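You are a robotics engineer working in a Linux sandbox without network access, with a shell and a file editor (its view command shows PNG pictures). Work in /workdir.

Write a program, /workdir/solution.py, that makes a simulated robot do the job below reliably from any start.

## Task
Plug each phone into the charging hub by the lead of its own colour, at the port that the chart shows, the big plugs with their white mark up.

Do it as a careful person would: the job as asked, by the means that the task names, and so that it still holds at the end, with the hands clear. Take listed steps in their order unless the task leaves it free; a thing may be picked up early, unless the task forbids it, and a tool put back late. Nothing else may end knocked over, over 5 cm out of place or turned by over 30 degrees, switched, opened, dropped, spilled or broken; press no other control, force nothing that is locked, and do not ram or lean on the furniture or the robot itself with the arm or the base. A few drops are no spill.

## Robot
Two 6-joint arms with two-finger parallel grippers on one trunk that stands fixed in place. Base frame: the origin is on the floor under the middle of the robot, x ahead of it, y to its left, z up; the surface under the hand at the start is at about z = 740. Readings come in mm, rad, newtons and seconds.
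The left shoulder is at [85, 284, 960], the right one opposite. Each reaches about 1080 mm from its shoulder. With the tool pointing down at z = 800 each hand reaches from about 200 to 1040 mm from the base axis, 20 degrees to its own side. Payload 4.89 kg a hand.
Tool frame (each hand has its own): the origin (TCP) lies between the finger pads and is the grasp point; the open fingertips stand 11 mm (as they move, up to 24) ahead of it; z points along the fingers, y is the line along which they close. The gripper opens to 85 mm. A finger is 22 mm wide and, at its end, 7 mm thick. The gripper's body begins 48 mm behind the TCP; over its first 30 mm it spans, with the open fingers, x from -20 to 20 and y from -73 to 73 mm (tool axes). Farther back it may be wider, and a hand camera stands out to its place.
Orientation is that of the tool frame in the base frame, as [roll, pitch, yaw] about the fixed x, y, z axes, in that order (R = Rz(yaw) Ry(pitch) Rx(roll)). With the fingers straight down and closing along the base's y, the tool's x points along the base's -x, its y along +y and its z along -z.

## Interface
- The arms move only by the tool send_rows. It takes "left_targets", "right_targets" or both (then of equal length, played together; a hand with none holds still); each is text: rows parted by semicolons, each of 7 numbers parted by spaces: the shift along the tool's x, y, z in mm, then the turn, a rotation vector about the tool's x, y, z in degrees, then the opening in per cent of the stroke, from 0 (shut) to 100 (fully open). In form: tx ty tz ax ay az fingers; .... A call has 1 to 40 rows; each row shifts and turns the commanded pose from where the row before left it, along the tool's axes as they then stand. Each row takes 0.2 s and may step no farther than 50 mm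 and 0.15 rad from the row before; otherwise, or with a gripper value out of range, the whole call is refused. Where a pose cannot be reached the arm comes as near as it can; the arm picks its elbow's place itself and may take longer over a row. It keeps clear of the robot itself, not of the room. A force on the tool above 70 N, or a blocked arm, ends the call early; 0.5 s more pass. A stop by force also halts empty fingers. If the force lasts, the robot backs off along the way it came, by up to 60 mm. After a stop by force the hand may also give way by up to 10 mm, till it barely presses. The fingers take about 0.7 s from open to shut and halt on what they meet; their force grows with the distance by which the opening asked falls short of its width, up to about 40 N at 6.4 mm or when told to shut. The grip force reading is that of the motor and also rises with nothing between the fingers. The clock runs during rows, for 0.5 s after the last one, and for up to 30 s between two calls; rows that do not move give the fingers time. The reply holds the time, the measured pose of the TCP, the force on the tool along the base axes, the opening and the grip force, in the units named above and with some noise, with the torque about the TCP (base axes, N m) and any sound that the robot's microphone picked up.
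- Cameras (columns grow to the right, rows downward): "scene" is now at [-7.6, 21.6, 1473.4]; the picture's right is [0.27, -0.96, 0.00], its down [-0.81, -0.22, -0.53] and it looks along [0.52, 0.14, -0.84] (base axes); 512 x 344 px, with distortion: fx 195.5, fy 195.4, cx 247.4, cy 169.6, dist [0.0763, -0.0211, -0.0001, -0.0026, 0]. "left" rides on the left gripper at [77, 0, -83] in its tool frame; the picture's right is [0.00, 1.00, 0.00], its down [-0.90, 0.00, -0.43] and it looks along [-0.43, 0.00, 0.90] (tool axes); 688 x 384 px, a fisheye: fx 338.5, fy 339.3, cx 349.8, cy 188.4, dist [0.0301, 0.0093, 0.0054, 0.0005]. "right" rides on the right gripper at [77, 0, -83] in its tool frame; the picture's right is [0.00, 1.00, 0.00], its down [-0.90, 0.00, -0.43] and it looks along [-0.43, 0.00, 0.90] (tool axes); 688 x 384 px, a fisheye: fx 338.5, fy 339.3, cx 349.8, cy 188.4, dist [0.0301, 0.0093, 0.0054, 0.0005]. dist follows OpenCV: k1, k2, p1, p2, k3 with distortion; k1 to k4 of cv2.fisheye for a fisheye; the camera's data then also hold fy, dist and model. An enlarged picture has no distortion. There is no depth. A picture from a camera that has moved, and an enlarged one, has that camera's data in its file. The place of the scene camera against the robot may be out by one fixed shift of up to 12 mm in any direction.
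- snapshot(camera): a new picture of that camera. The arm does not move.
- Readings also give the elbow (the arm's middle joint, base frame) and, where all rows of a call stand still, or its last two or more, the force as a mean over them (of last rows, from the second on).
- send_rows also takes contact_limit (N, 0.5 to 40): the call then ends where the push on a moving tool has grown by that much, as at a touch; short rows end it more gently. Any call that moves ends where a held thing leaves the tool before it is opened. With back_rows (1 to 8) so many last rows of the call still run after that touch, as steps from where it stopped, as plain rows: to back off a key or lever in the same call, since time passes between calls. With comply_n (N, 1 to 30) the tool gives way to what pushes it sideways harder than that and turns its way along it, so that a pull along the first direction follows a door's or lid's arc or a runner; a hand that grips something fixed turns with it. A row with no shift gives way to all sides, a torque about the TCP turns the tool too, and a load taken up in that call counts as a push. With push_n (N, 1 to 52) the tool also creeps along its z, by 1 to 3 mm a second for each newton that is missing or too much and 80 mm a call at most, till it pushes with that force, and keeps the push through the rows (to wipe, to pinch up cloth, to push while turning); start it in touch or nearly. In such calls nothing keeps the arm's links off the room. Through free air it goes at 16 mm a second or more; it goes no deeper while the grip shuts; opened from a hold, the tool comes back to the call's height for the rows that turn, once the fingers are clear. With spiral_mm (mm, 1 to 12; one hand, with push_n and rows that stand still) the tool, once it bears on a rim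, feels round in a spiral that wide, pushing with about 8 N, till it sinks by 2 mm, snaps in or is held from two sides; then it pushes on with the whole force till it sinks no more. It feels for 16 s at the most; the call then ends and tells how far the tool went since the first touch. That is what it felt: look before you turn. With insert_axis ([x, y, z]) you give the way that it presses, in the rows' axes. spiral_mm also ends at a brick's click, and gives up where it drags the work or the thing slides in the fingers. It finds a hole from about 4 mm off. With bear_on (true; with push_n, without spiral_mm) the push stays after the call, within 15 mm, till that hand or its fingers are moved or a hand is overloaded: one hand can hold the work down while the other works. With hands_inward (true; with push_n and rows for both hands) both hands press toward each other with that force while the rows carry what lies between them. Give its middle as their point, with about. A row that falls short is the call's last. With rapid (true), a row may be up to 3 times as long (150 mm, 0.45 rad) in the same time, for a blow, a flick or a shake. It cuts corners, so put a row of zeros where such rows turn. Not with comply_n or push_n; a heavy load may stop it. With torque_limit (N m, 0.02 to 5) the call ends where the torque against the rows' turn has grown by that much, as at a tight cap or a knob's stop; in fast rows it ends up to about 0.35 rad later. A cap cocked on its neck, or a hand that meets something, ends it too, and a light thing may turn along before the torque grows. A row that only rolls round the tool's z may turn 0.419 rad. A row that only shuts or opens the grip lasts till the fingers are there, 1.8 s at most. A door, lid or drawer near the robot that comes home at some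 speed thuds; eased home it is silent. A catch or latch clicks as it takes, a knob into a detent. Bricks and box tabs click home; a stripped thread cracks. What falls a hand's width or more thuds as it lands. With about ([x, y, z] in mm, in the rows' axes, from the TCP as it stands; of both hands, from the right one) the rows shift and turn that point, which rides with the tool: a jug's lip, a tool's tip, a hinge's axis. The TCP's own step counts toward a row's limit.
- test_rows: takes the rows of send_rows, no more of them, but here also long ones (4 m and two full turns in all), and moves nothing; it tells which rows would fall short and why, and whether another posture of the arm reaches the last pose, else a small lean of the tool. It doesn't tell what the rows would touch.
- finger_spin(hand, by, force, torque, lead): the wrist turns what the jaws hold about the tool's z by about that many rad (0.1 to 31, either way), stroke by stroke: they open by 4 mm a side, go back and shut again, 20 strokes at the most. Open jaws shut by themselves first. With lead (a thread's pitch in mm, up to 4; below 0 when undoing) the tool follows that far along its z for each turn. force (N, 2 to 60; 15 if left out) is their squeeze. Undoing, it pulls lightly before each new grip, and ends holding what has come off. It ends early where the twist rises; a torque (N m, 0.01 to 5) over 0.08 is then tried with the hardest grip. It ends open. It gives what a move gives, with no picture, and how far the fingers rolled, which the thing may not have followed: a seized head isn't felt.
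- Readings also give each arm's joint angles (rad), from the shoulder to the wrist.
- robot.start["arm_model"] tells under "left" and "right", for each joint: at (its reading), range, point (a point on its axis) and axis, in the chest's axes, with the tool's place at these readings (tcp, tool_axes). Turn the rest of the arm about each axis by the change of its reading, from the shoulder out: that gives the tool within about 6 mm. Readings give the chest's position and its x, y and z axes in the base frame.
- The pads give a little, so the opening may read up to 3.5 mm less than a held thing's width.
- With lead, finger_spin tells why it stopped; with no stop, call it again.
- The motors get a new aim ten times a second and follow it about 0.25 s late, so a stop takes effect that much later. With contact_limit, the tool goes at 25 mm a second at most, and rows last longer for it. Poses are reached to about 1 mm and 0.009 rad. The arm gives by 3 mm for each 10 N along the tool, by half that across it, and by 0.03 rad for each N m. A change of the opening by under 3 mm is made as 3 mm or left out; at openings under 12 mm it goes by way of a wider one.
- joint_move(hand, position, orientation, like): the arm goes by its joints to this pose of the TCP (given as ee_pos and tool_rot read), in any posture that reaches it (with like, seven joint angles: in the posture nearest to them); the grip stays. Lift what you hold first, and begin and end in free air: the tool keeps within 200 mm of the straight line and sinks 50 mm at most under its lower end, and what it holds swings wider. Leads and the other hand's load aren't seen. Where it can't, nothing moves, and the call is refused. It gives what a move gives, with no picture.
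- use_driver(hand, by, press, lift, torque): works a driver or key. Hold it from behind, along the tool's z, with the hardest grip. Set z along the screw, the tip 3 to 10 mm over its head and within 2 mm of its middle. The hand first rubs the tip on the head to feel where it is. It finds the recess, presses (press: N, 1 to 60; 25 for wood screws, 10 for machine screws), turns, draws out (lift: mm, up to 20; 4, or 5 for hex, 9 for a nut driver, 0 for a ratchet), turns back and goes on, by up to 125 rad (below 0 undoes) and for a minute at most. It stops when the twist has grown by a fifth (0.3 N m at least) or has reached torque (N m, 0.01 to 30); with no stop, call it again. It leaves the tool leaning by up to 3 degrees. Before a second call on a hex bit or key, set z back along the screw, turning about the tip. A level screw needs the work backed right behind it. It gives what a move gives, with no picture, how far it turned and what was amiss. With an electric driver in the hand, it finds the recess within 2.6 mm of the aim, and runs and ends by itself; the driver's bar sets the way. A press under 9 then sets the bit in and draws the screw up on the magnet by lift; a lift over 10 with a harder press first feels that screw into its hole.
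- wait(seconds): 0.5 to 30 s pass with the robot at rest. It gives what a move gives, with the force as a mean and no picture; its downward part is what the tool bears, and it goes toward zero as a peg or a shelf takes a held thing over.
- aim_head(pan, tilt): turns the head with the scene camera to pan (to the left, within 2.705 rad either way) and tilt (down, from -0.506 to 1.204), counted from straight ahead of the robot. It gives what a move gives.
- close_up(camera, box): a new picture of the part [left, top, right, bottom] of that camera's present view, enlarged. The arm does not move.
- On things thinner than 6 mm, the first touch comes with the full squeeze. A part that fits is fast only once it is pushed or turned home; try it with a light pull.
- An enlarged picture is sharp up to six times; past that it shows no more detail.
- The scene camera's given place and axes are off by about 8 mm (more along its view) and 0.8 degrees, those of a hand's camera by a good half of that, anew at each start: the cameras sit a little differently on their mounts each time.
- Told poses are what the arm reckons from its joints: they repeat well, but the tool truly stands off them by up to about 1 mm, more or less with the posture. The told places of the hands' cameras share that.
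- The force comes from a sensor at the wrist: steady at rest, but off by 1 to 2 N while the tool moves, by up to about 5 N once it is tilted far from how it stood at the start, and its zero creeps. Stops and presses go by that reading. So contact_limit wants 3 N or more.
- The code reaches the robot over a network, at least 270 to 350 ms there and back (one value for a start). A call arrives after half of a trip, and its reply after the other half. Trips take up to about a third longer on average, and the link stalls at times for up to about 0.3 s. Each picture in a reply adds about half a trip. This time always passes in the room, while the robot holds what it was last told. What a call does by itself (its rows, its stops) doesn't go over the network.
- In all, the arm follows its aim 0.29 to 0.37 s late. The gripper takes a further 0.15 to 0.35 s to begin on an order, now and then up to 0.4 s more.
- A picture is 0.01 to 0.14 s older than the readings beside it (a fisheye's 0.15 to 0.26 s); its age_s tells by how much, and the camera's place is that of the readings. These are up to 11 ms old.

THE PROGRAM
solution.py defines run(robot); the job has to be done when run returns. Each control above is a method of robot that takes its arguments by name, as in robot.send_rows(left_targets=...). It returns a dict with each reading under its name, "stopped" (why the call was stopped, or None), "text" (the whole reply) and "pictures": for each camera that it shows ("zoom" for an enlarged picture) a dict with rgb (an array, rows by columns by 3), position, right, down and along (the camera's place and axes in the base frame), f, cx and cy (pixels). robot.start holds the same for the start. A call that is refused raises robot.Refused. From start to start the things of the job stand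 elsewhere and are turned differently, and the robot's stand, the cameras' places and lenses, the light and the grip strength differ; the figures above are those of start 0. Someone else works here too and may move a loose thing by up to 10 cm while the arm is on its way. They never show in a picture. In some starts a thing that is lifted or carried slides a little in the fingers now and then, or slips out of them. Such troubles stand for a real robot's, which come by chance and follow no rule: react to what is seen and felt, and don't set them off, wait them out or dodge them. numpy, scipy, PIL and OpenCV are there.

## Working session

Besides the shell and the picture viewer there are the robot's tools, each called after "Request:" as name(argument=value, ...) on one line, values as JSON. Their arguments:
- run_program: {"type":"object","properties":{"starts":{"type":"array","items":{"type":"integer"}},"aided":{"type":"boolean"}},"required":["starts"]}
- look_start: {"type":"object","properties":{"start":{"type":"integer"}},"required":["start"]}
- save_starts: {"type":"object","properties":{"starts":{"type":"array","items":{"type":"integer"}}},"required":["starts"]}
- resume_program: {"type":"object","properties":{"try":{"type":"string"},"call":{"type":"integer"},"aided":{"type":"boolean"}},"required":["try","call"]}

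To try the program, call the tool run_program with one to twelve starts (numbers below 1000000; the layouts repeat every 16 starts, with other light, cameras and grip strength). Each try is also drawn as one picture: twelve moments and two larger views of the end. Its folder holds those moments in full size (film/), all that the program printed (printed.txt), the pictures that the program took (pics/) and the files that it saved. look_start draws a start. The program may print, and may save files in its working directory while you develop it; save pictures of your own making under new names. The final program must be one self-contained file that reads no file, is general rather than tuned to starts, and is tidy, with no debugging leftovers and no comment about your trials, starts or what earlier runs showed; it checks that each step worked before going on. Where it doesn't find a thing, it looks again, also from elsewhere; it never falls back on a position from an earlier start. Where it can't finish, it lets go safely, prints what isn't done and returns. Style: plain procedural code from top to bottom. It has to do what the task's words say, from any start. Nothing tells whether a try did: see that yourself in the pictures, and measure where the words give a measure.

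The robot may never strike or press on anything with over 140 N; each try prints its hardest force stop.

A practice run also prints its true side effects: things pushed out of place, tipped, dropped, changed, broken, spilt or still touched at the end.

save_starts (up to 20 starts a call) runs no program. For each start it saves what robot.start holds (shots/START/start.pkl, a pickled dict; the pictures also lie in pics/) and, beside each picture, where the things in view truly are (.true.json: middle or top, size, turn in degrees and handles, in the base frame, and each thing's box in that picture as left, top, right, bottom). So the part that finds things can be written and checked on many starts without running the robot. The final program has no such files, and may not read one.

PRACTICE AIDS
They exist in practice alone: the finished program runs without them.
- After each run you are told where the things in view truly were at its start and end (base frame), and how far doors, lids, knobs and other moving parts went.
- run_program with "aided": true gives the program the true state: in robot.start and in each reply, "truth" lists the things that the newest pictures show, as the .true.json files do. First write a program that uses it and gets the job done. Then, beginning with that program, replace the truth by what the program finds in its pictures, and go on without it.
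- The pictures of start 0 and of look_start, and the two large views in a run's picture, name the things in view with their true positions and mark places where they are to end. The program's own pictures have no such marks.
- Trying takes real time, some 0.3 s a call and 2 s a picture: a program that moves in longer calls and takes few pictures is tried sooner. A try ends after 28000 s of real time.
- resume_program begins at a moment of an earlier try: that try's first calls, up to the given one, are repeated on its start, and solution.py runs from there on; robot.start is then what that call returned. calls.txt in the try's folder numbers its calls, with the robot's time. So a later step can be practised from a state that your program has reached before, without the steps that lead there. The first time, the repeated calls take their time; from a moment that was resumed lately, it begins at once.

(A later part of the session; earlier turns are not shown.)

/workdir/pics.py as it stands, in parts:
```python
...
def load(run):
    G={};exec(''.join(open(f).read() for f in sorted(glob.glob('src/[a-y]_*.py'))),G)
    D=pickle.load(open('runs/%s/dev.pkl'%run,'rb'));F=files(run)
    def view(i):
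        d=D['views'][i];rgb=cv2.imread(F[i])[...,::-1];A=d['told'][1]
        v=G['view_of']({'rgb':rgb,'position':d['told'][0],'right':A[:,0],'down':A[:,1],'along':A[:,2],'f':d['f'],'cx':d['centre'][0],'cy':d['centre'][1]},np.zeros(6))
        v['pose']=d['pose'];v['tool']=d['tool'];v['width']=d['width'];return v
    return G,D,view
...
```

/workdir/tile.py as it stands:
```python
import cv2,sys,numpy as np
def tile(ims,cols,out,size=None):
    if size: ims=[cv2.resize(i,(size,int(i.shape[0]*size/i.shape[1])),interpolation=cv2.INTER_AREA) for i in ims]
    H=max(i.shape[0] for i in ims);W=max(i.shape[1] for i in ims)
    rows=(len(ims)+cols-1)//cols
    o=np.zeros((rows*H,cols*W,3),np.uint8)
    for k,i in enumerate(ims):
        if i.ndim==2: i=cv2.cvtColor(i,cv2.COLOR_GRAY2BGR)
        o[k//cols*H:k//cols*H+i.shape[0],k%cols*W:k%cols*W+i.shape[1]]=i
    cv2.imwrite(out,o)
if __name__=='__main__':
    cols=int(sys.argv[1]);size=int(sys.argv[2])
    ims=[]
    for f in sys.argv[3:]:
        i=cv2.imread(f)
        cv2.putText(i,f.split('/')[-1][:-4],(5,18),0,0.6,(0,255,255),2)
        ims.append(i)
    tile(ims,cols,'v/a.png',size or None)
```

```bash
cd /workdir && cat log.sh; ./log.sh 015_start5 500 565 200; ./log.sh 015_start5 855 925 200; ./log.sh 015_start5 1078 1110 200; ./log.sh 015_start13 1104 1147 200
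```

```text
#!/bin/bash
# compact log: log.sh RUN [from] [to]
awk -v a=${2:-0} -v b=${3:-99999} '$1+0>=a && $1+0<=b' runs/$1/dev.txt | grep -v " pic \|measure_socket.*<\|  handle \| survey \|lay_down.*-> None\|carry.*None\|plug_in\|None  $\|3.5 stopped.*limit" | sed -e 's/stopped in row \([0-9]*\) ([a-z]* hand)/r\1/; s/  */ /g; s/\[ /[/g; s/ \]/]/g; s/\. / /g; s/\.\]/]/g; s/opening/op/; s/depth:[0-9.]*, //; s/{\.\.}//; s/(right (\([a-z]*\) \([a-z]*\)))/R/; s/(left (\([a-z]*\) \([a-z]*\)))/L/; s/choose_hold (([a-z ]*))/hold/' | cut -c1-${4:-190}
 501.3 >> handle ((red small) <[-213 297 4.5] [99.6 -0 0]>)
 523.7 inspect (right red) -> (small <[-210.7 294.5 7.2] [102 -9.7 -18.7]> )
 523.7 hold -> {pose:<[-210.2 292.1 7.7] [102 -9.7 -12]>, op:20.36, width:13.00, turn:0, back:2.50, ready:True, clutter:0.00, back_out:0.00}
 526.8 grip R -> None
 530.4 >> handle ((red small) <[-208 297 4.5] [99.6 -0 0]>)
 541.2 inspect (right red) -> (small <[-210.7 294.4 7.4] [102 -9.7 -19]> )
 541.2 hold -> {pose:<[-210.2 292 7.8] [102 -9.7 -12]>, op:20.38, width:13.00, turn:0, back:2.50, ready:True, clutter:0.00, back_out:0.00}
 544.2 grip R -> None
 547.9 >> handle ((red small) <[-208 297 4.5] [99.6 -0 0]>)
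 558.5 inspect (right red) -> (small <[-210.8 294.4 7.3] [102 -9.6 -19]> )
 558.5 hold -> {pose:<[-210.3 292 7.7] [102 -9.6 -12]>, op:20.38, width:13.00, turn:0, back:2.50, ready:True, clutter:0.00, back_out:0.00}
 560.9 grip R -> None
 564.6 >> handle ((red small) <[-208 297 4.5] [99.6 -0 0]>)
 855.8 >> handle ((yellow small) <[-226 236 4.5] [79.6 -0 0]>)
 876.6 inspect (left yellow) -> (small <[-230.9 236.6 7.1] [85.3 -7.3 -90]> )
 876.6 hold -> {pose:<[-231.1 234.1 7.5] [85.3 -7.3 0]>, op:15.11, width:8.10, turn:-90.00, back:2.50, ready:False, clutter:0.00, back_out:0.00}
 891.5 grip L -> None
 895.6 >> handle ((yellow small) <[-232 237 4.5] [89.6 -0 0]>)
 906.7 inspect (left yellow) -> (small <[-230.8 236.6 6.3] [85.4 -7 -89.5]> )
 906.7 hold -> {pose:<[-230.7 238.6 6] [85.4 -7 -0]>, op:15.17, width:8.10, turn:-90.00, back:-2, ready:False, clutter:0.00, back_out:0.00}
 921.6 grip L -> None
1078.8 >> handle ((yellow big) <[-239 -381 4.5] [-150.4 -0 0]>)
1096.1 inspect (left yellow) -> (big <[-242.2 -380.3 5.1] [-150 -6.2 0.3]> )
1096.1 hold -> {pose:<[-240.5 -379.3 5.3] [-150 -6.2 0]>, op:24.02, width:17.00, turn:0, back:2.00, ready:True, clutter:0.00, back_out:0.00}
1102.3 grip L -> None
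1106.3 >> handle ((yellow big) <[-239 -381 4.5] [-150.4 -0 0]>)
1104.5 >> handle ((yellow small) <[-210 227 4.5] [100 -0 0]>)
1120.4 inspect (right yellow) -> (small <[-210.5 225.5 7.6] [99.8 -6.5 9]> )
1120.4 hold -> {pose:<[-210.1 223 7.9] [99.8 -6.5 9]>, op:20.00, width:13.00, turn:0, back:2.50, ready:True, clutter:0.00, back_out:0.00}
1142.5 grip R -> None
```

```bash
cd /workdir && awk '$1+0>=523 && $1+0<=531' runs/015_start5/dev.txt | cut -c1-260; awk '$1+0>=876 && $1+0<=896' runs/015_start5/dev.txt | cut -c1-260;  awk '$1+0>=1120 && $1+0<=1147' runs/015_start13/dev.txt | cut -c1-260; ls runs/015_start5 | head -30; grep -n "" runs/015_start5/calls.txt | awk -F: '{print $2 $3 $4}' | awk '{print}' | sed -n '1,3p'; cat pics.py
```

```text
 523.7        pic 79
 523.7    inspect (right red) -> (small <[-210.7  294.5    7.2] [102.   -9.7 -18.7]> {..})
 523.7    choose_hold ((red small)) -> {pose:<[-210.2  292.1    7.7] [102.   -9.7 -12. ]>, opening:20.36, depth:7.03, width:13.00, turn:0, back:2.50, ready:True, clutter:0.00, back_out:0.00}
 526.8    grip (right (red small)) -> None
 526.8    handle ((red small)) -> right
 530.4        pic 80
 530.4        pic 81
 530.4        pic 82
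 530.4 survey 6 red.s[-208  297  100] yel.s[-125 -409  -10] yel.b[-114 -321  -10] pur.s[-157 -145    0]
 530.4 >> handle ((red small) <[-208.   297.     4.5] [99.6 -0.   0. ]>)
 530.4    measure_socket (right (red small)) -> <[ -1.9 240.   32.3] [ 0.6 -0.   0. ]>
 876.6        pic 136
 876.6    inspect (left yellow) -> (small <[-230.9  236.6    7.1] [ 85.3  -7.3 -90. ]> {..})
 876.6    choose_hold ((yellow small)) -> {pose:<[-231.1  234.1    7.5] [85.3 -7.3  0. ]>, opening:15.11, depth:9.00, width:8.10, turn:-90.00, back:2.50, ready:False, clutter:0.00, back_out:0.00}
 883.0        pic 137
 891.5    grip (left (yellow small)) -> None
 891.5    handle ((yellow small)) -> left
 895.6        pic 138
 895.6        pic 139
 895.6        pic 140
 895.6 survey 13 red.b[-237 -203 -140] red.s[-113   87   90] yel.s[-232  237   90] pur.s[-156 -143    0]
 895.6 >> handle ((yellow small) <[-232.   237.     4.5] [89.6 -0.   0. ]>)
 895.6    measure_socket (left (yellow small)) -> <[ -3.6 152.3  30.6] [ 0.1 -0.   0. ]>
1120.4        pic 166
1120.4    inspect (right yellow) -> (small <[-210.5  225.5    7.6] [99.8 -6.5  9. ]> {..})
1120.4    choose_hold ((yellow small)) -> {pose:<[-210.1  223.     7.9] [99.8 -6.5  9. ]>, opening:20.00, depth:6.55, width:13.00, turn:0, back:2.50, ready:True, clutter:0.00, back_out:0.00}
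1126.1        pic 167
1131.3        mv r [-207.6  225.2   27. ] err [0.1 0.5 1.6] F [-0.2  0.2  1.2] w 20.1 3.5 stopped in row 6 (right hand): limit 
1135.4        mv r [-207.6  225.2   27.7] err  F [0.  0.3 0.7] w 15.2 None  
1142.5    grip (right (yellow small)) -> None
1142.5    handle ((yellow small)) -> right
calls.txt
dev.pkl
dev.txt
film
film.png
map_00.png
map_01.png
map_02.png
map_03.png
map_04.png
map_05.png
map_06.png
map_07.png
map_08.png
map_09.png
map_10.png
map_11.png
map_12.png
map_13.png
map_14.png
map_15.png
map_16.png
map_17.png
map_18.png
map_19.png
map_20.png
map_21.png
map_22.png
map_23.png
map_24.png
1 3.2 s send_rows
2 6.2 s send_rows
3 7.7 s aim_head
import sys,glob,cv2,pickle,numpy as np
from tile import tile
def files(run): return sorted(glob.glob('runs/%s/pics/*_zoom.png'%run),key=lambda f:int(f.split('/')[-1].split('_')[0]))
def load(run):
    G={};exec(''.join(open(f).read() for f in sorted(glob.glob('src/[a-y]_*.py'))),G)
    D=pickle.load(open('runs/%s/dev.pkl'%run,'rb'));F=files(run)
    def view(i):
        d=D['views'][i];rgb=cv2.imread(F[i])[...,::-1];A=d['told'][1]
        v=G['view_of']({'rgb':rgb,'position':d['told'][0],'right':A[:,0],'down':A[:,1],'along':A[:,2],'f':d['f'],'cx':d['centre'][0],'cy':d['centre'][1]},np.zeros(6))
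        v['pose']=d['pose'];v['tool']=d['tool'];v['width']=d['width'];return v
    return G,D,view
if __name__=='__main__':
    run=sys.argv[1];F=files(run);ims=[]
    for a in sys.argv[4:]:
        i=cv2.imread(F[int(a)]);cv2.putText(i,a,(5,30),0,1.1,(0,255,255),2);ims.append(i)
    tile(ims,int(sys.argv[2]),'v/a.png',int(sys.argv[3]))
```

```bash
cd /workdir && cp -r src src_v015 && cat ed.py x1.py && python3 - <<'E'
import pickle,glob
s=pickle.load(open(sorted(glob.glob('shots/*/start.pkl'))[0],'rb'))
for h in ('left','right'):
    m=s['arm_model'][h]
    print(h, m.keys() if isinstance(m,dict) else type(m))
    for j in (m['joints'] if 'joints' in m else []): print('  ',j['at'],j['range'])
E
```

```text
def sub(path, old, new):
    s = open(path).read()
    assert s.count(old) == 1, (path, old[:60], s.count(old))
    open(path, "w").write(s.replace(old, new))
def cut(path, start, end=None, new=""):
    s = open(path).read()
    i = s.index(start); j = s.index(end, i) if end else len(s)
    open(path, "w").write(s[:i] + new + s[j:])
A, B, C, D, E, F, G, H, Z = ("src/%s.py" % n for n in "a_head b_see c_plug d_move e_setup f_find g_work h_plan z_dev".split())

# ================= experiment
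def truth_of(job, name):
    rep = job["robot"].snapshot(camera="scene")
    tr = rep.get("truth", [])
    for t in (tr["things"] if isinstance(tr, dict) else tr):
        if t.get("name") == name:
            return np.array(t["centre"]), t.get("yaw"), t.get("tilt")
    return None

def lay_way(end, straight, turn, length=340):
    way = [end]
    for s in range(0, length, 10):
        done = np.clip((np.array([s, s + 10]) - straight) / (abs(turn) + 1e-9), 0, 1)
        way.append(nudged(way[-1], [-10, 0, 0, 0, 0, turn * (done[1] - done[0])]))
    return way[::-1]

def plug_all(job):
    robot = job["robot"]
    for hand in HANDS:
        for z in (1150, 1250):
            out = []
            for r in (250, 300, 350, 700, 750, 800, 850, 900):
                p = ARM_AXIS * [1, SIDE[hand], 1] + [r * 0.8, -SIDE[hand] * r * 0.6, z]
                t = robot.test_rows(**{hand + "_targets": rows_text([job["aim"][hand], (p, FINGERS_DOWN)], 100)})["text"]
                out.append((r, "fall short" not in t))
            _p(hand, z, out)
    keep_reply(job, robot.aim_head(pan=0.0, tilt=0.75))
    for colour in ("blue", "orange", "purple", "yellow", "red"):
        survey(job, "right")
        plug = colour, "big"
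        if plug not in job["loose"]:
            continue
        near = job["loose"][plug]
        hand = best_hand(job, near, job["sockets"][plug])
        socket = measure_socket(job, hand, plug)
        found = inspect(job, hand, colour, near)
        if not found or found[0] != "big":
            continue
        kind, pose, view = found
        hold = choose_hold(job, plug, pose, view, -np.inf)
        held = grip(job, hand, plug, pose, hold)
        if held is None:
            continue
        side = 1 if colour in ("blue", "orange", "purple") else -1
        start = job["aim"][hand]
        top = job["row"][0][2] + 490
        foot = to_frame(job["row"], start[0]); foot[0] = -110
        foot = from_frame(job["row"], foot)
        stop = move(job, hand, [raised(start, start[0][2] + 50), (np.r_[foot[:2], top], start[1])], step=20, contact_limit=4)
        _p("lift", stop, job["readings"]["text"][-200:].replace("\n", "|"))
        for _ in range(3):
            t = truth_of(job, "small %s plug" % colour)
            _p("hang", None if t is None else (to_frame(tool_pose(job["readings"], hand), t[0]), t[1:]))
        robot.close_up(camera="scene", box=[100, 0, 400, 260])
        way = lay_way(level(nudged(socket, [-45, 0, 0, 0, 0, 0])), 30, 100 * side)
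        goals = [(np.r_[way[0][0][:2], top], way[0][1] @ FINGERS_DOWN)]
        move(job, hand, goals, step=20, rest=8)
        for _ in range(3):
            t = truth_of(job, "small %s plug" % colour)
            _p("hang2", None if t is None else (to_frame(tool_pose(job["readings"], hand), t[0]), t[1:]))
        goals = [(np.r_[p[0][:2], job["row"][0][2] + 23.8 + max(400 - 10.3 * i, 55)], p[1] @ FINGERS_DOWN) for i, p in enumerate(way)]
        _p("landing from", way[0])
        for k in range(0, len(goals), 7):
            move(job, hand, goals[k:k + 7], step=12, rest=0)
            t = truth_of(job, "small %s plug" % colour)
            _p("lay", k, to_frame(job["row"], tool_pose(job["readings"], hand)[0]), None if t is None else (to_frame(job["row"], t[0]), t[1:]))
        ok = hold["ready"] and plug_in(job, hand, plug, held, socket, 0)
        let_go(job, hand)
        if ok:
            job["seated"][plug] = hand
            survey(job, hand)
            if mate_of(plug) in job["loose"]:
                handle(job, mate_of(plug))
left dict_keys(['at', 'range', 'point', 'axis', 'slides', 'tcp', 'tool_axes'])
right dict_keys(['at', 'range', 'point', 'axis', 'slides', 'tcp', 'tool_axes'])
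```

```bash
cd /workdir && python3 steps.py 015_start0,015_start8,015_start10 | cut -c1-200 | head -75
```

```text
== 015_start0
80 m0 pur.b [-186 -41 20] R:b z5 20 0 0 h(b2 rdy) far[-242 -287 -105] pushT IN
182 m1 pur.s [-253 -316 -100] R:s z5 -103 0 2 h(b2 rdy) pushT IN
256 m2 ora.b [-45 61 -40] L:b z4 -36 0 0 h(b2 rdy) far[-242 -155 -105] pushT IN
360 m3 ora.s [-232 -123 -40] R:s z14 -61 -50 0 h(b-12) lay[-230 -60 -100]
422 m4 ora.s [-217 -98 -50] R:s z17 -64 -60 9 h(b-16 c1) NOGRIP
456 m5 ora.s [-216 -99 -50] R:s z17 -64 -60 9 h(b-16 c13) NOGRIP
491 m6 ora.s [-216 -99 -50] R:NOTSEEN
517 m7 ora.b [-13 0 0] NOSOCKET R:b z32 0 0 0 h(b2 rdy) POP far[-94 -73 75] lay[-236 -362 -120]
629 m8 ora.b [-238 -366 -140] R:b z11 -127 -22 0 h(b2 rdy) far[-242 -155 -105] pushT IN
739 m9 ora.s [-252 -150 -100] R:s z8 -99 -18 1 h(b2 rdy) pushT IN
807 m10 yel.b [-22 -198 -20] R:b z5 -15 0 0 h(b2 rdy) far[-245 98 115] pushT IN
906 m11 yel.s [-234 122 120] L:s z3 120 0 0 h(b2 rdy) pushT IN
983 m12 blu.b [-137 308 30] L:b z4 29 0 0 h(b2 rdy) far[-242 -143 -105] pushT IN
1083 m13 blu.s [-251 -157 -100] R:s z6 -98 -5 0 h(b2 rdy) pushT IN
1160 m14 red.b [-274 -88 -120] R:b z10 -119 0 -42 h(b2 t-90)
1182 m15 red.s [-116 -35 10] R:s z4 6 0 1 h(b8 rdy bo26) far[-214 -87 85] LIFTSTOP LIFTSTOP LIFTSTOP LIFTSTOP NOHANG lay[-116 -35 10]
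1256 m16 red.b [-273 -89 -120] R:b z10 -119 0 -48 h(b2 t-90)
1272 m17 red.s [-117 -35 10] R:s z4 9 1 1 h(b8 rdy bo27) far[-214 -87 85] LIFTSTOP POP lay[-179 -408 -80] UNSEATED(blu.s)
1405 m18 blu.s [-291 -100 -100] R:s z5 -103 2 0 h(b2 rdy) pushT IN
1472 m19 red.b [-181 -410 -80] R:s z6 -79 -7 1
1489 m20 red.b [-213 -83 130] R:b z5 49 0 1 h(b2 t-180)
1505 m21 red.s [-181 -409 -80] R:s z6 -79 -7 2 h(b2 rdy) far[-214 -207 85] lay[-201 -404 100]
1596 m22 red.b [-217 -347 90] R:b z6 86 0 0 h(b2 rdy) far[-245 158 115] pushT IN
1698 m23 red.s [-240 186 110] L:s z3 111 0 2 h(b2 rdy) pushT IN
== 015_start8
76 m0 ora.b [-48 -24 0] R:b z5 -1 0 0 h(b2 rdy) far[-242 -215 -105] pushT IN
175 m1 ora.s [-248 -235 -100] R:s z4 -98 0 -1 h(b2 rdy) pushT IN
246 m2 red.b [-118 54 0] R:b z5 2 0 0 h(b2 rdy) far[-245 170 115] pushT IN
344 m3 red.s [-234 186 120] R:s z4 115 3 1 h(b2 rdy) pushT IN
413 m4 yel.b [-63 -292 0] R:b z5 4 0 0 h(b2 rdy) far[-245 98 115] pushT IN
512 m5 yel.s [-238 127 120] L:s z2 123 0 1 h(b2 rdy) pushT IN
584 m6 pur.b [-36 -74 -10] L:b z3 -6 0 0 h(b2 rdy) far[-242 -287 -105] pushT IN
681 m7 pur.s [-256 -315 -100] L:s z2 -103 0 -4 h(b2 rdy) NOGRIP
704 m8 pur.s [-256 -315 -100] L:s z2 -103 0 -4 h(b2 rdy) NOGRIP
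722 m9 pur.s [-256 -315 -100] L:s z2 -103 0 -4 h(b2 rdy) NOGRIP
740 m10 pur.s [-257 -317 -100] L:s z2 -103 0 -3 h(b2 rdy) NOGRIP
758 m11 pur.b [-13 -72 0] NOSOCKET R:b z32 0 0 0 h(b4 rdy) POP far[-94 167 75] lay[-236 -122 -120]
894 m12 pur.b [-235 -123 -130] R:b z6 -129 -7 0 h(b2 rdy) far[-242 -287 -105] STOP(hand): the held thing left the tool; the) NOHANG
943 m13 pur.b [-231 -123 -130] R:b z7 -134 -8 0 h(b2 rdy) far[-242 -287 -105] pushT IN
1044 m14 blu.b [-38 273 -10] L:b z3 -13 0 0 h(b4 rdy) far[-190 -201 -85] pushT IN
1150 m15 blu.s [-189 -209 -90] L:s z1 -86 -1 0 h(b2 rdy) pushT IN
1213 m16 pur.s [-255 -311 -100] L:s z2 -104 0 -4 h(b2 rdy) NOGRIP
1230 m17 pur.s [-256 -312 -100] L:s z2 -104 0 -4 h(b2 rdy) NOGRIP
1248 m18 pur.s [-255 -311 -100] L:s z2 -104 0 -4 h(b2 rdy) NOGRIP
1265 m19 pur.s [-255 -311 -100] L:s z2 -104 0 -4 h(b2 rdy) NOGRIP
1282 m20 pur.b [-13 -72 0] R:b z32 0 0 0 h(b4 rdy) POP far[-242 -287 -105] pushT IN
1413 m21 pur.s [-249 -301 -100] R:s z4 -103 0 -1 h(b2 rdy) pushT IN
== 015_start10
76 m0 ora.b [-63 -4 0] R:b z5 -2 0 0 h(b2 rdy) far[-79 -302 -65] pushT IN
172 m1 ora.s [-83 -311 -60] R:s z3 -58 0 0 h(b2 rdy) pushT IN
236 m2 red.b [-110 48 -30] R:b z5 -29 -3 0 h(b2 rdy) far[-233 230 115] pushT IN
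334 m3 red.s [-238 240 130] R:s z6 131 -1 -90 h(b-7 t-90) NOGRIP
361 m4 red.s [-238 240 130] R:s z6 131 -1 -90 h(b-7 t-90) NOGRIP
382 m5 red.s [-238 240 130] R:s z7 131 -1 -90 h(b-7 t-90) NOGRIP
404 m6 red.s [-237 239 130] R:s z6 131 -1 -90 h(b-7 t-90) NOGRIP
425 m7 red.b [-13 36 0] R:b z32 0 -2 0 h(b2 rdy) POP far[-56 -193 -45] pushT IN
525 m8 red.s [-56 -211 -50] R:s z4 -47 -3 0 h(b2 rdy) pushT IN
595 m9 yel.b [-149 -265 -20] R:b z4 -20 0 0 h(b2 rdy) far[-238 -273 -85] pushT IN
691 m10 yel.s [-234 -297 -100] R:s z4 -97 -1 0 h(b2 rdy) pushT IN
774 m11 pur.b [-141 -115 0] R:b z5 2 0 0 h(b2 rdy) far[-242 -287 -105] LIFTSTOP LIFTSTOP LIFTSTOP LIFTSTOP NOHANG lay[-141 -115 0]
847 m12 pur.b [-142 -115 0] R:b z4 -5 0 0 h(b2 rdy) far[-242 -287 -105] POP THUD pushT IN UNSEATED(ora.s)
959 m13 ora.s [-146 -162 -40] R:s z4 -36 4 0 h(b2 rdy) pushT IN
1017 m14 pur.s [-250 -308 -110] L:s z2 -105 0 -2 h(b2 rdy) pushT IN
1092 m15 blu.b [-132 251 50] L:b z2 44 1 180 h(b2 t180)
1113 m16 blu.s [-85 196 -10] L:s z1 -8 0 0 h(b-16) far[-151 -10 65] lay[-207 -200 80] CARRYSTOP
1191 m17 blu.b [-207 -185 50] L:s z9 63 22 -18
1206 m18 blu.b [-191 -134 70] L:b z2 75 2 180 h(b2 t180)
1221 m19 blu.s [-207 -185 50] L:s z9 63 22 -18 h(b2 rdy bo15) NOGRIP
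1250 m20 blu.b [-191 -133 70] L:b z2 75 2 -180 h(b2 t-180)
1265 m21 blu.s [-206 -183 50] L:s z9 63 22 -18 h(b-7 bo16) LIFTSTOP far[-116 253 45] lay[-233 95 60]
1349 m22 blu.b [-232 99 40] L:s z2 40 -2 -1
1363 m23 blu.b [-233 144 60] L:b z2 58 0 180 h(b2 t180)
1378 m24 blu.s [-232 99 40] L:s z1 40 -3 -4 h(b2 rdy) far[-116 253 45] lay[-233 95 60]
1457 m25 blu.b [-228 154 60] L:b z2 57 0 180 h(b2 t180)
```

```bash
cd /workdir && awk '$1+0>=695 && $1+0<=705' runs/015_start8/dev.txt | cut -c1-220 | grep -v survey; python3 tile.py 2 800 runs/015_start0/map_0[2345].png; awk '$1+0>=360 && $1+0<=400' runs/015_start0/dev.txt | cut -c1-160 | grep -v survey | head -20
```

```text
 696.9        pic 101
 696.9    inspect (left purple) -> (small <[-255.6 -314.8    1.7] [-103.     0.3   -3.8]> {..})
 696.9    choose_hold ((purple small)) -> {pose:<[-255.1 -312.3    1.6] [-103.     0.3    0. ]>, opening:20.23, depth:6.83, width:13.00, turn:0, back:2.50, ready:True, clutter:0.00, back_out:0.00}
 700.9    grip (left (purple small)) -> None
 700.9    handle ((purple small)) -> left
 704.6        pic 102
 704.6        pic 103
 704.6        pic 104
 704.6 >> handle ((purple small) <[-256.  -315.     4.5] [-100.4   -0.     0. ]>)
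 704.6    measure_socket (left (purple small)) -> <[   1.  -329.7   29.5] [-0.4 -0.   0. ]>
 360.0        pic 50
 360.0        pic 51
 360.0        pic 52
 360.0 >> handle ((orange small) <[-232.  -123.     4.5] [-40.3  -0.    0. ]>)
 373.6        pic 53
 376.4        pic 54
 376.4    measure_socket (right (orange small)) -> <[   1.5 -239.8   31.9] [-0.3 -0.   0. ]>
 379.8        pic 55
 379.8        pic 56
 383.3        pic 57
 383.3    inspect (right orange) -> (small <[-227.3 -121.4   14. ] [-61.2 -49.9  -0.2]> {..})
 383.3    choose_hold ((orange small)) -> {pose:<[-223.6 -128.1    4.8] [-61.2 -25.    0. ]>, opening:20.01, depth:10.55, width:13.00, turn:0, back:-12, ready:F
 389.2        pic 58
 393.8        mv r [-218.9 -136.6   26.4] err [ 2.2 -3.6  9.2] F [-0.3 -0.1  2.3] w 20.4 3.5 stopped in row 4 (right hand): limit 
 398.1        mv r [-218.7 -136.8   27.3] err  F [-0.6  0.3  1.4] w 12.8 None  
 398.1    grip (right (orange small)) -> <[10.8 -0.  19.2] [  0.  -24.9   0. ]>
 399.3 >> lay_down (right <[10.8 -0.  19.2] [  0.  -24.9   0. ]> <[-230.  -60.    4.] [-100.3   -0.     0. ]>)
```

View /workdir/v/a.png

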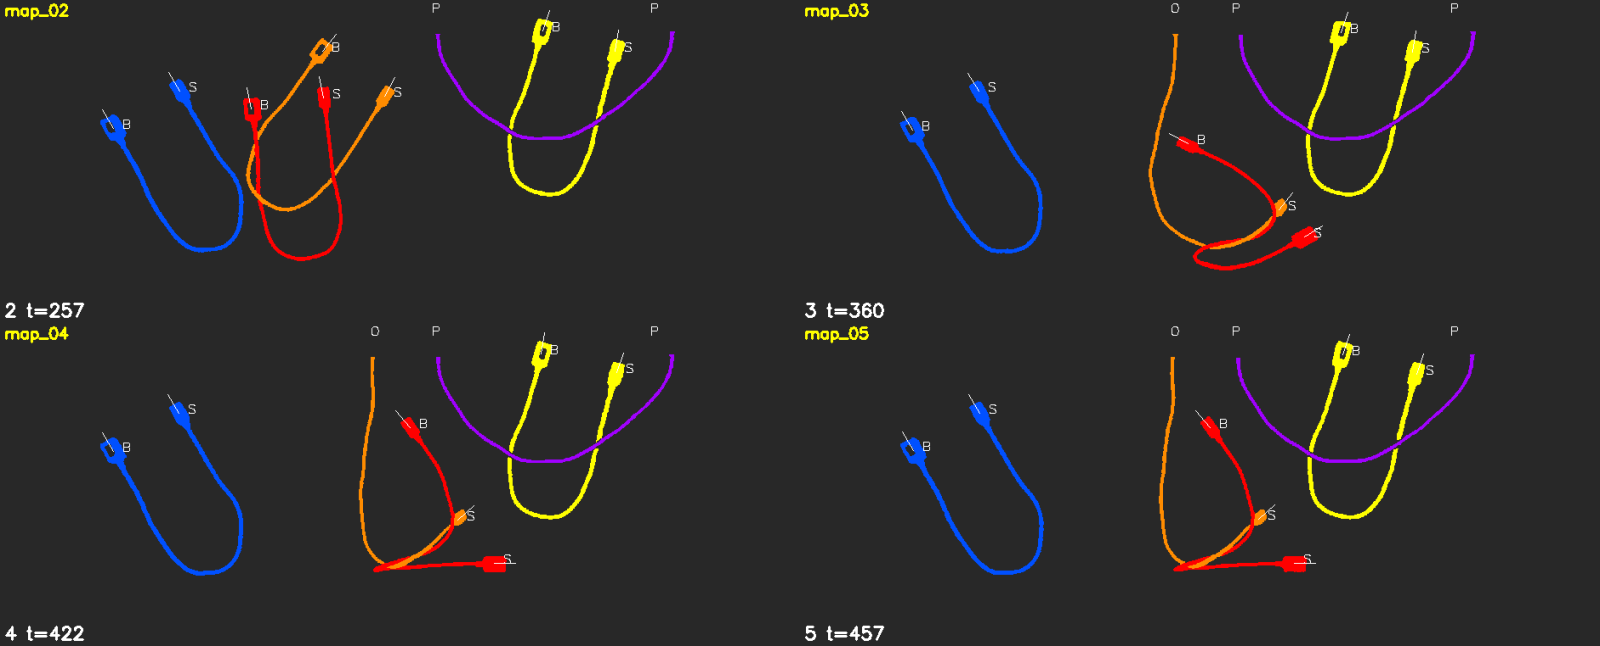

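```bash
cd /workdir && grep -n "def " src_v009/*.py src_v013/*.py | grep -i "over\|under\|cross\|top\|cover" ; cat t12.py; ls shots | head -30; ls runs/015_start0/*.pkl | head -3
```

```text
src_v009/b_see.py:50:def crossing(views, points):
src_v009/e_setup.py:15:def row_under(digits):
src_v013/b_see.py:50:def crossing(views, points):
src_v013/c_plug.py:183:def cord_crossings(labels, points):
src_v013/e_setup.py:15:def row_under(digits):
src_v013/h_plan.py:13:def covered_by(job, cord, pose, margin):
src_v013/h_plan.py:36:def crossed_at(strand, point):
src_v013/h_plan.py:42:def draw_plan(job, plug, crossings):
import glob,pickle,cv2,numpy as np,re,sys,time
from t10 import pal
from tile import tile
exec(''.join(open(f).read() for f in sorted(glob.glob('src/[a-y]_*.py'))))
from pics import load
ims=[]
for s in range(16):
    run=sorted(glob.glob('runs/009_start%d'%s)+glob.glob('runs/01[03]_start%d'%s))[-1].split('/')[1]
    G,D,view=load(run)
    L=open('runs/%s/dev.txt'%run).read().splitlines();k=[i for i,l in enumerate(L) if ' survey 0' in l][0]
    it=iter([int(l.split()[-1]) for l in L[k-3:k]])
    put_camera=lambda *a,**k:None
    look=lambda *a,**k:view(next(it))
    job={'row':D['row'],'sockets':D['sockets'],'seated':{},'loose':{},'searches':0,'missed':[],'refused':[],'pushed':set(),'tries':Counter(),'faults':Counter()}
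    survey(job,'right')
    plane,grid,lab,_=job['map']
    im=np.uint8(np.r_[[[40,40,40]],pal])[lab]
    px=lambda p:tuple(int(v) for v in (grid[0,0,:2]-to_frame(plane,p)[:2])[::-1])
    t=time.time();c=next_lead(job);part,near=next_part(job,c)
    hand=sorted(HANDS, key=lambda hand: sorted((strain(hand, pose[0]) for pose in (near,job['sockets'][part])), reverse=True))[0]
    for prt,ts,col in ((part,True,(255,255,255)),((c,'small'),False,(0,255,0)),(part,False,(200,200,0))):
        way,end=choose_way(job,hand,prt,0,ts);curl=1 if prt[1]=='big' else -1
        far=nudged(way,[-42,-22*curl,0,0,0,180+15*curl])
        cv2.arrowedLine(im,px(from_frame(far,[-20,0,0])),px(from_frame(far,[20,0,0])),col,3,tipLength=.3)
        cv2.line(im,px(way[0]),px(from_frame(way,[140,0,0]) if ts else end[0]),col,1)
        if ts: cv2.line(im,px(from_frame(way,[140,0,0])),px(job['sockets'][part][0]),col,1)
    cc=clear_cord(job,c)
    if cc: cv2.arrowedLine(im,px(from_frame(cc,[-40,0,0])),px(cc[0]),(255,0,255),2)
    cv2.putText(im,'%d %s %s %.1fs'%(s,part,hand,time.time()-t),(5,370),0,.9,(255,255,255),2);ims.append(im)
tile(ims,4,'v/a.png',480)
0
1
10
11
12
13
14
15
2
3
4
5
6
7
8
9
runs/015_start0/dev.pkl
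runs/015_start0/state_00.pkl
runs/015_start0/state_01.pkl
```

```bash
cd /workdir && sed -n 183,215p src_v013/c_plug.py; cat t10.py | head -20
```

```text
def cord_crossings(labels, points):
    """Where one cord cuts through the picture of another, as (upper colour, lower colour, point)."""
    crossings = []
    for lower in COLOURS:
        count, parts, stats, _ = cv2.connectedComponentsWithStats(np.uint8(labels == LABEL[lower]))
        pieces = [np.argwhere(parts == part) for part in range(1, count) if stats[part, 4] > 25]
        for one, other in combinations(pieces, 2):
            gaps = cdist(one, other)
            ends = np.unravel_index(gaps.argmin(), gaps.shape)
            line = tuple(np.int32(np.linspace(one[ends[0]], other[ends[1]], 20).round()).T)
            crossings += [(upper, lower, points[line].mean(axis=0)) for upper in COLOURS
                          if upper != lower and gaps.min() < 40 and (labels[line] == LABEL[upper]).sum() > 6]
    return crossings
import cv2,glob,numpy as np,sys
from itertools import permutations,combinations
from scipy.spatial.distance import cdist
from tile import tile
pal=np.array([[0,0,255],[0,140,255],[0,255,255],[255,80,0],[255,0,160]])
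N='ROYBP'
def labels(f):
    im=cv2.imread(f);L=np.zeros(im.shape[:2],np.uint8)
    for k,c in enumerate(pal): L[(im==c).all(-1)]=k+1
    return L
def cuts(L):
    out=[]
    for b in range(1,6):
        n,parts,st,_=cv2.connectedComponentsWithStats(np.uint8(L==b))
        P=[np.argwhere(parts==i) for i in range(1,n) if st[i,4]>25]
        for p,q in combinations(P,2):
            d=cdist(p,q);i,j=np.unravel_index(d.argmin(),d.shape)
            line=np.int32(np.linspace(p[i],q[j],20).round());c=np.bincount(L[tuple(line.T)],minlength=6);c[b]=0
            if d.min()<45: out.append((c[1:].argmax()+1,b,c,line[10],d.min()))
    return out
```

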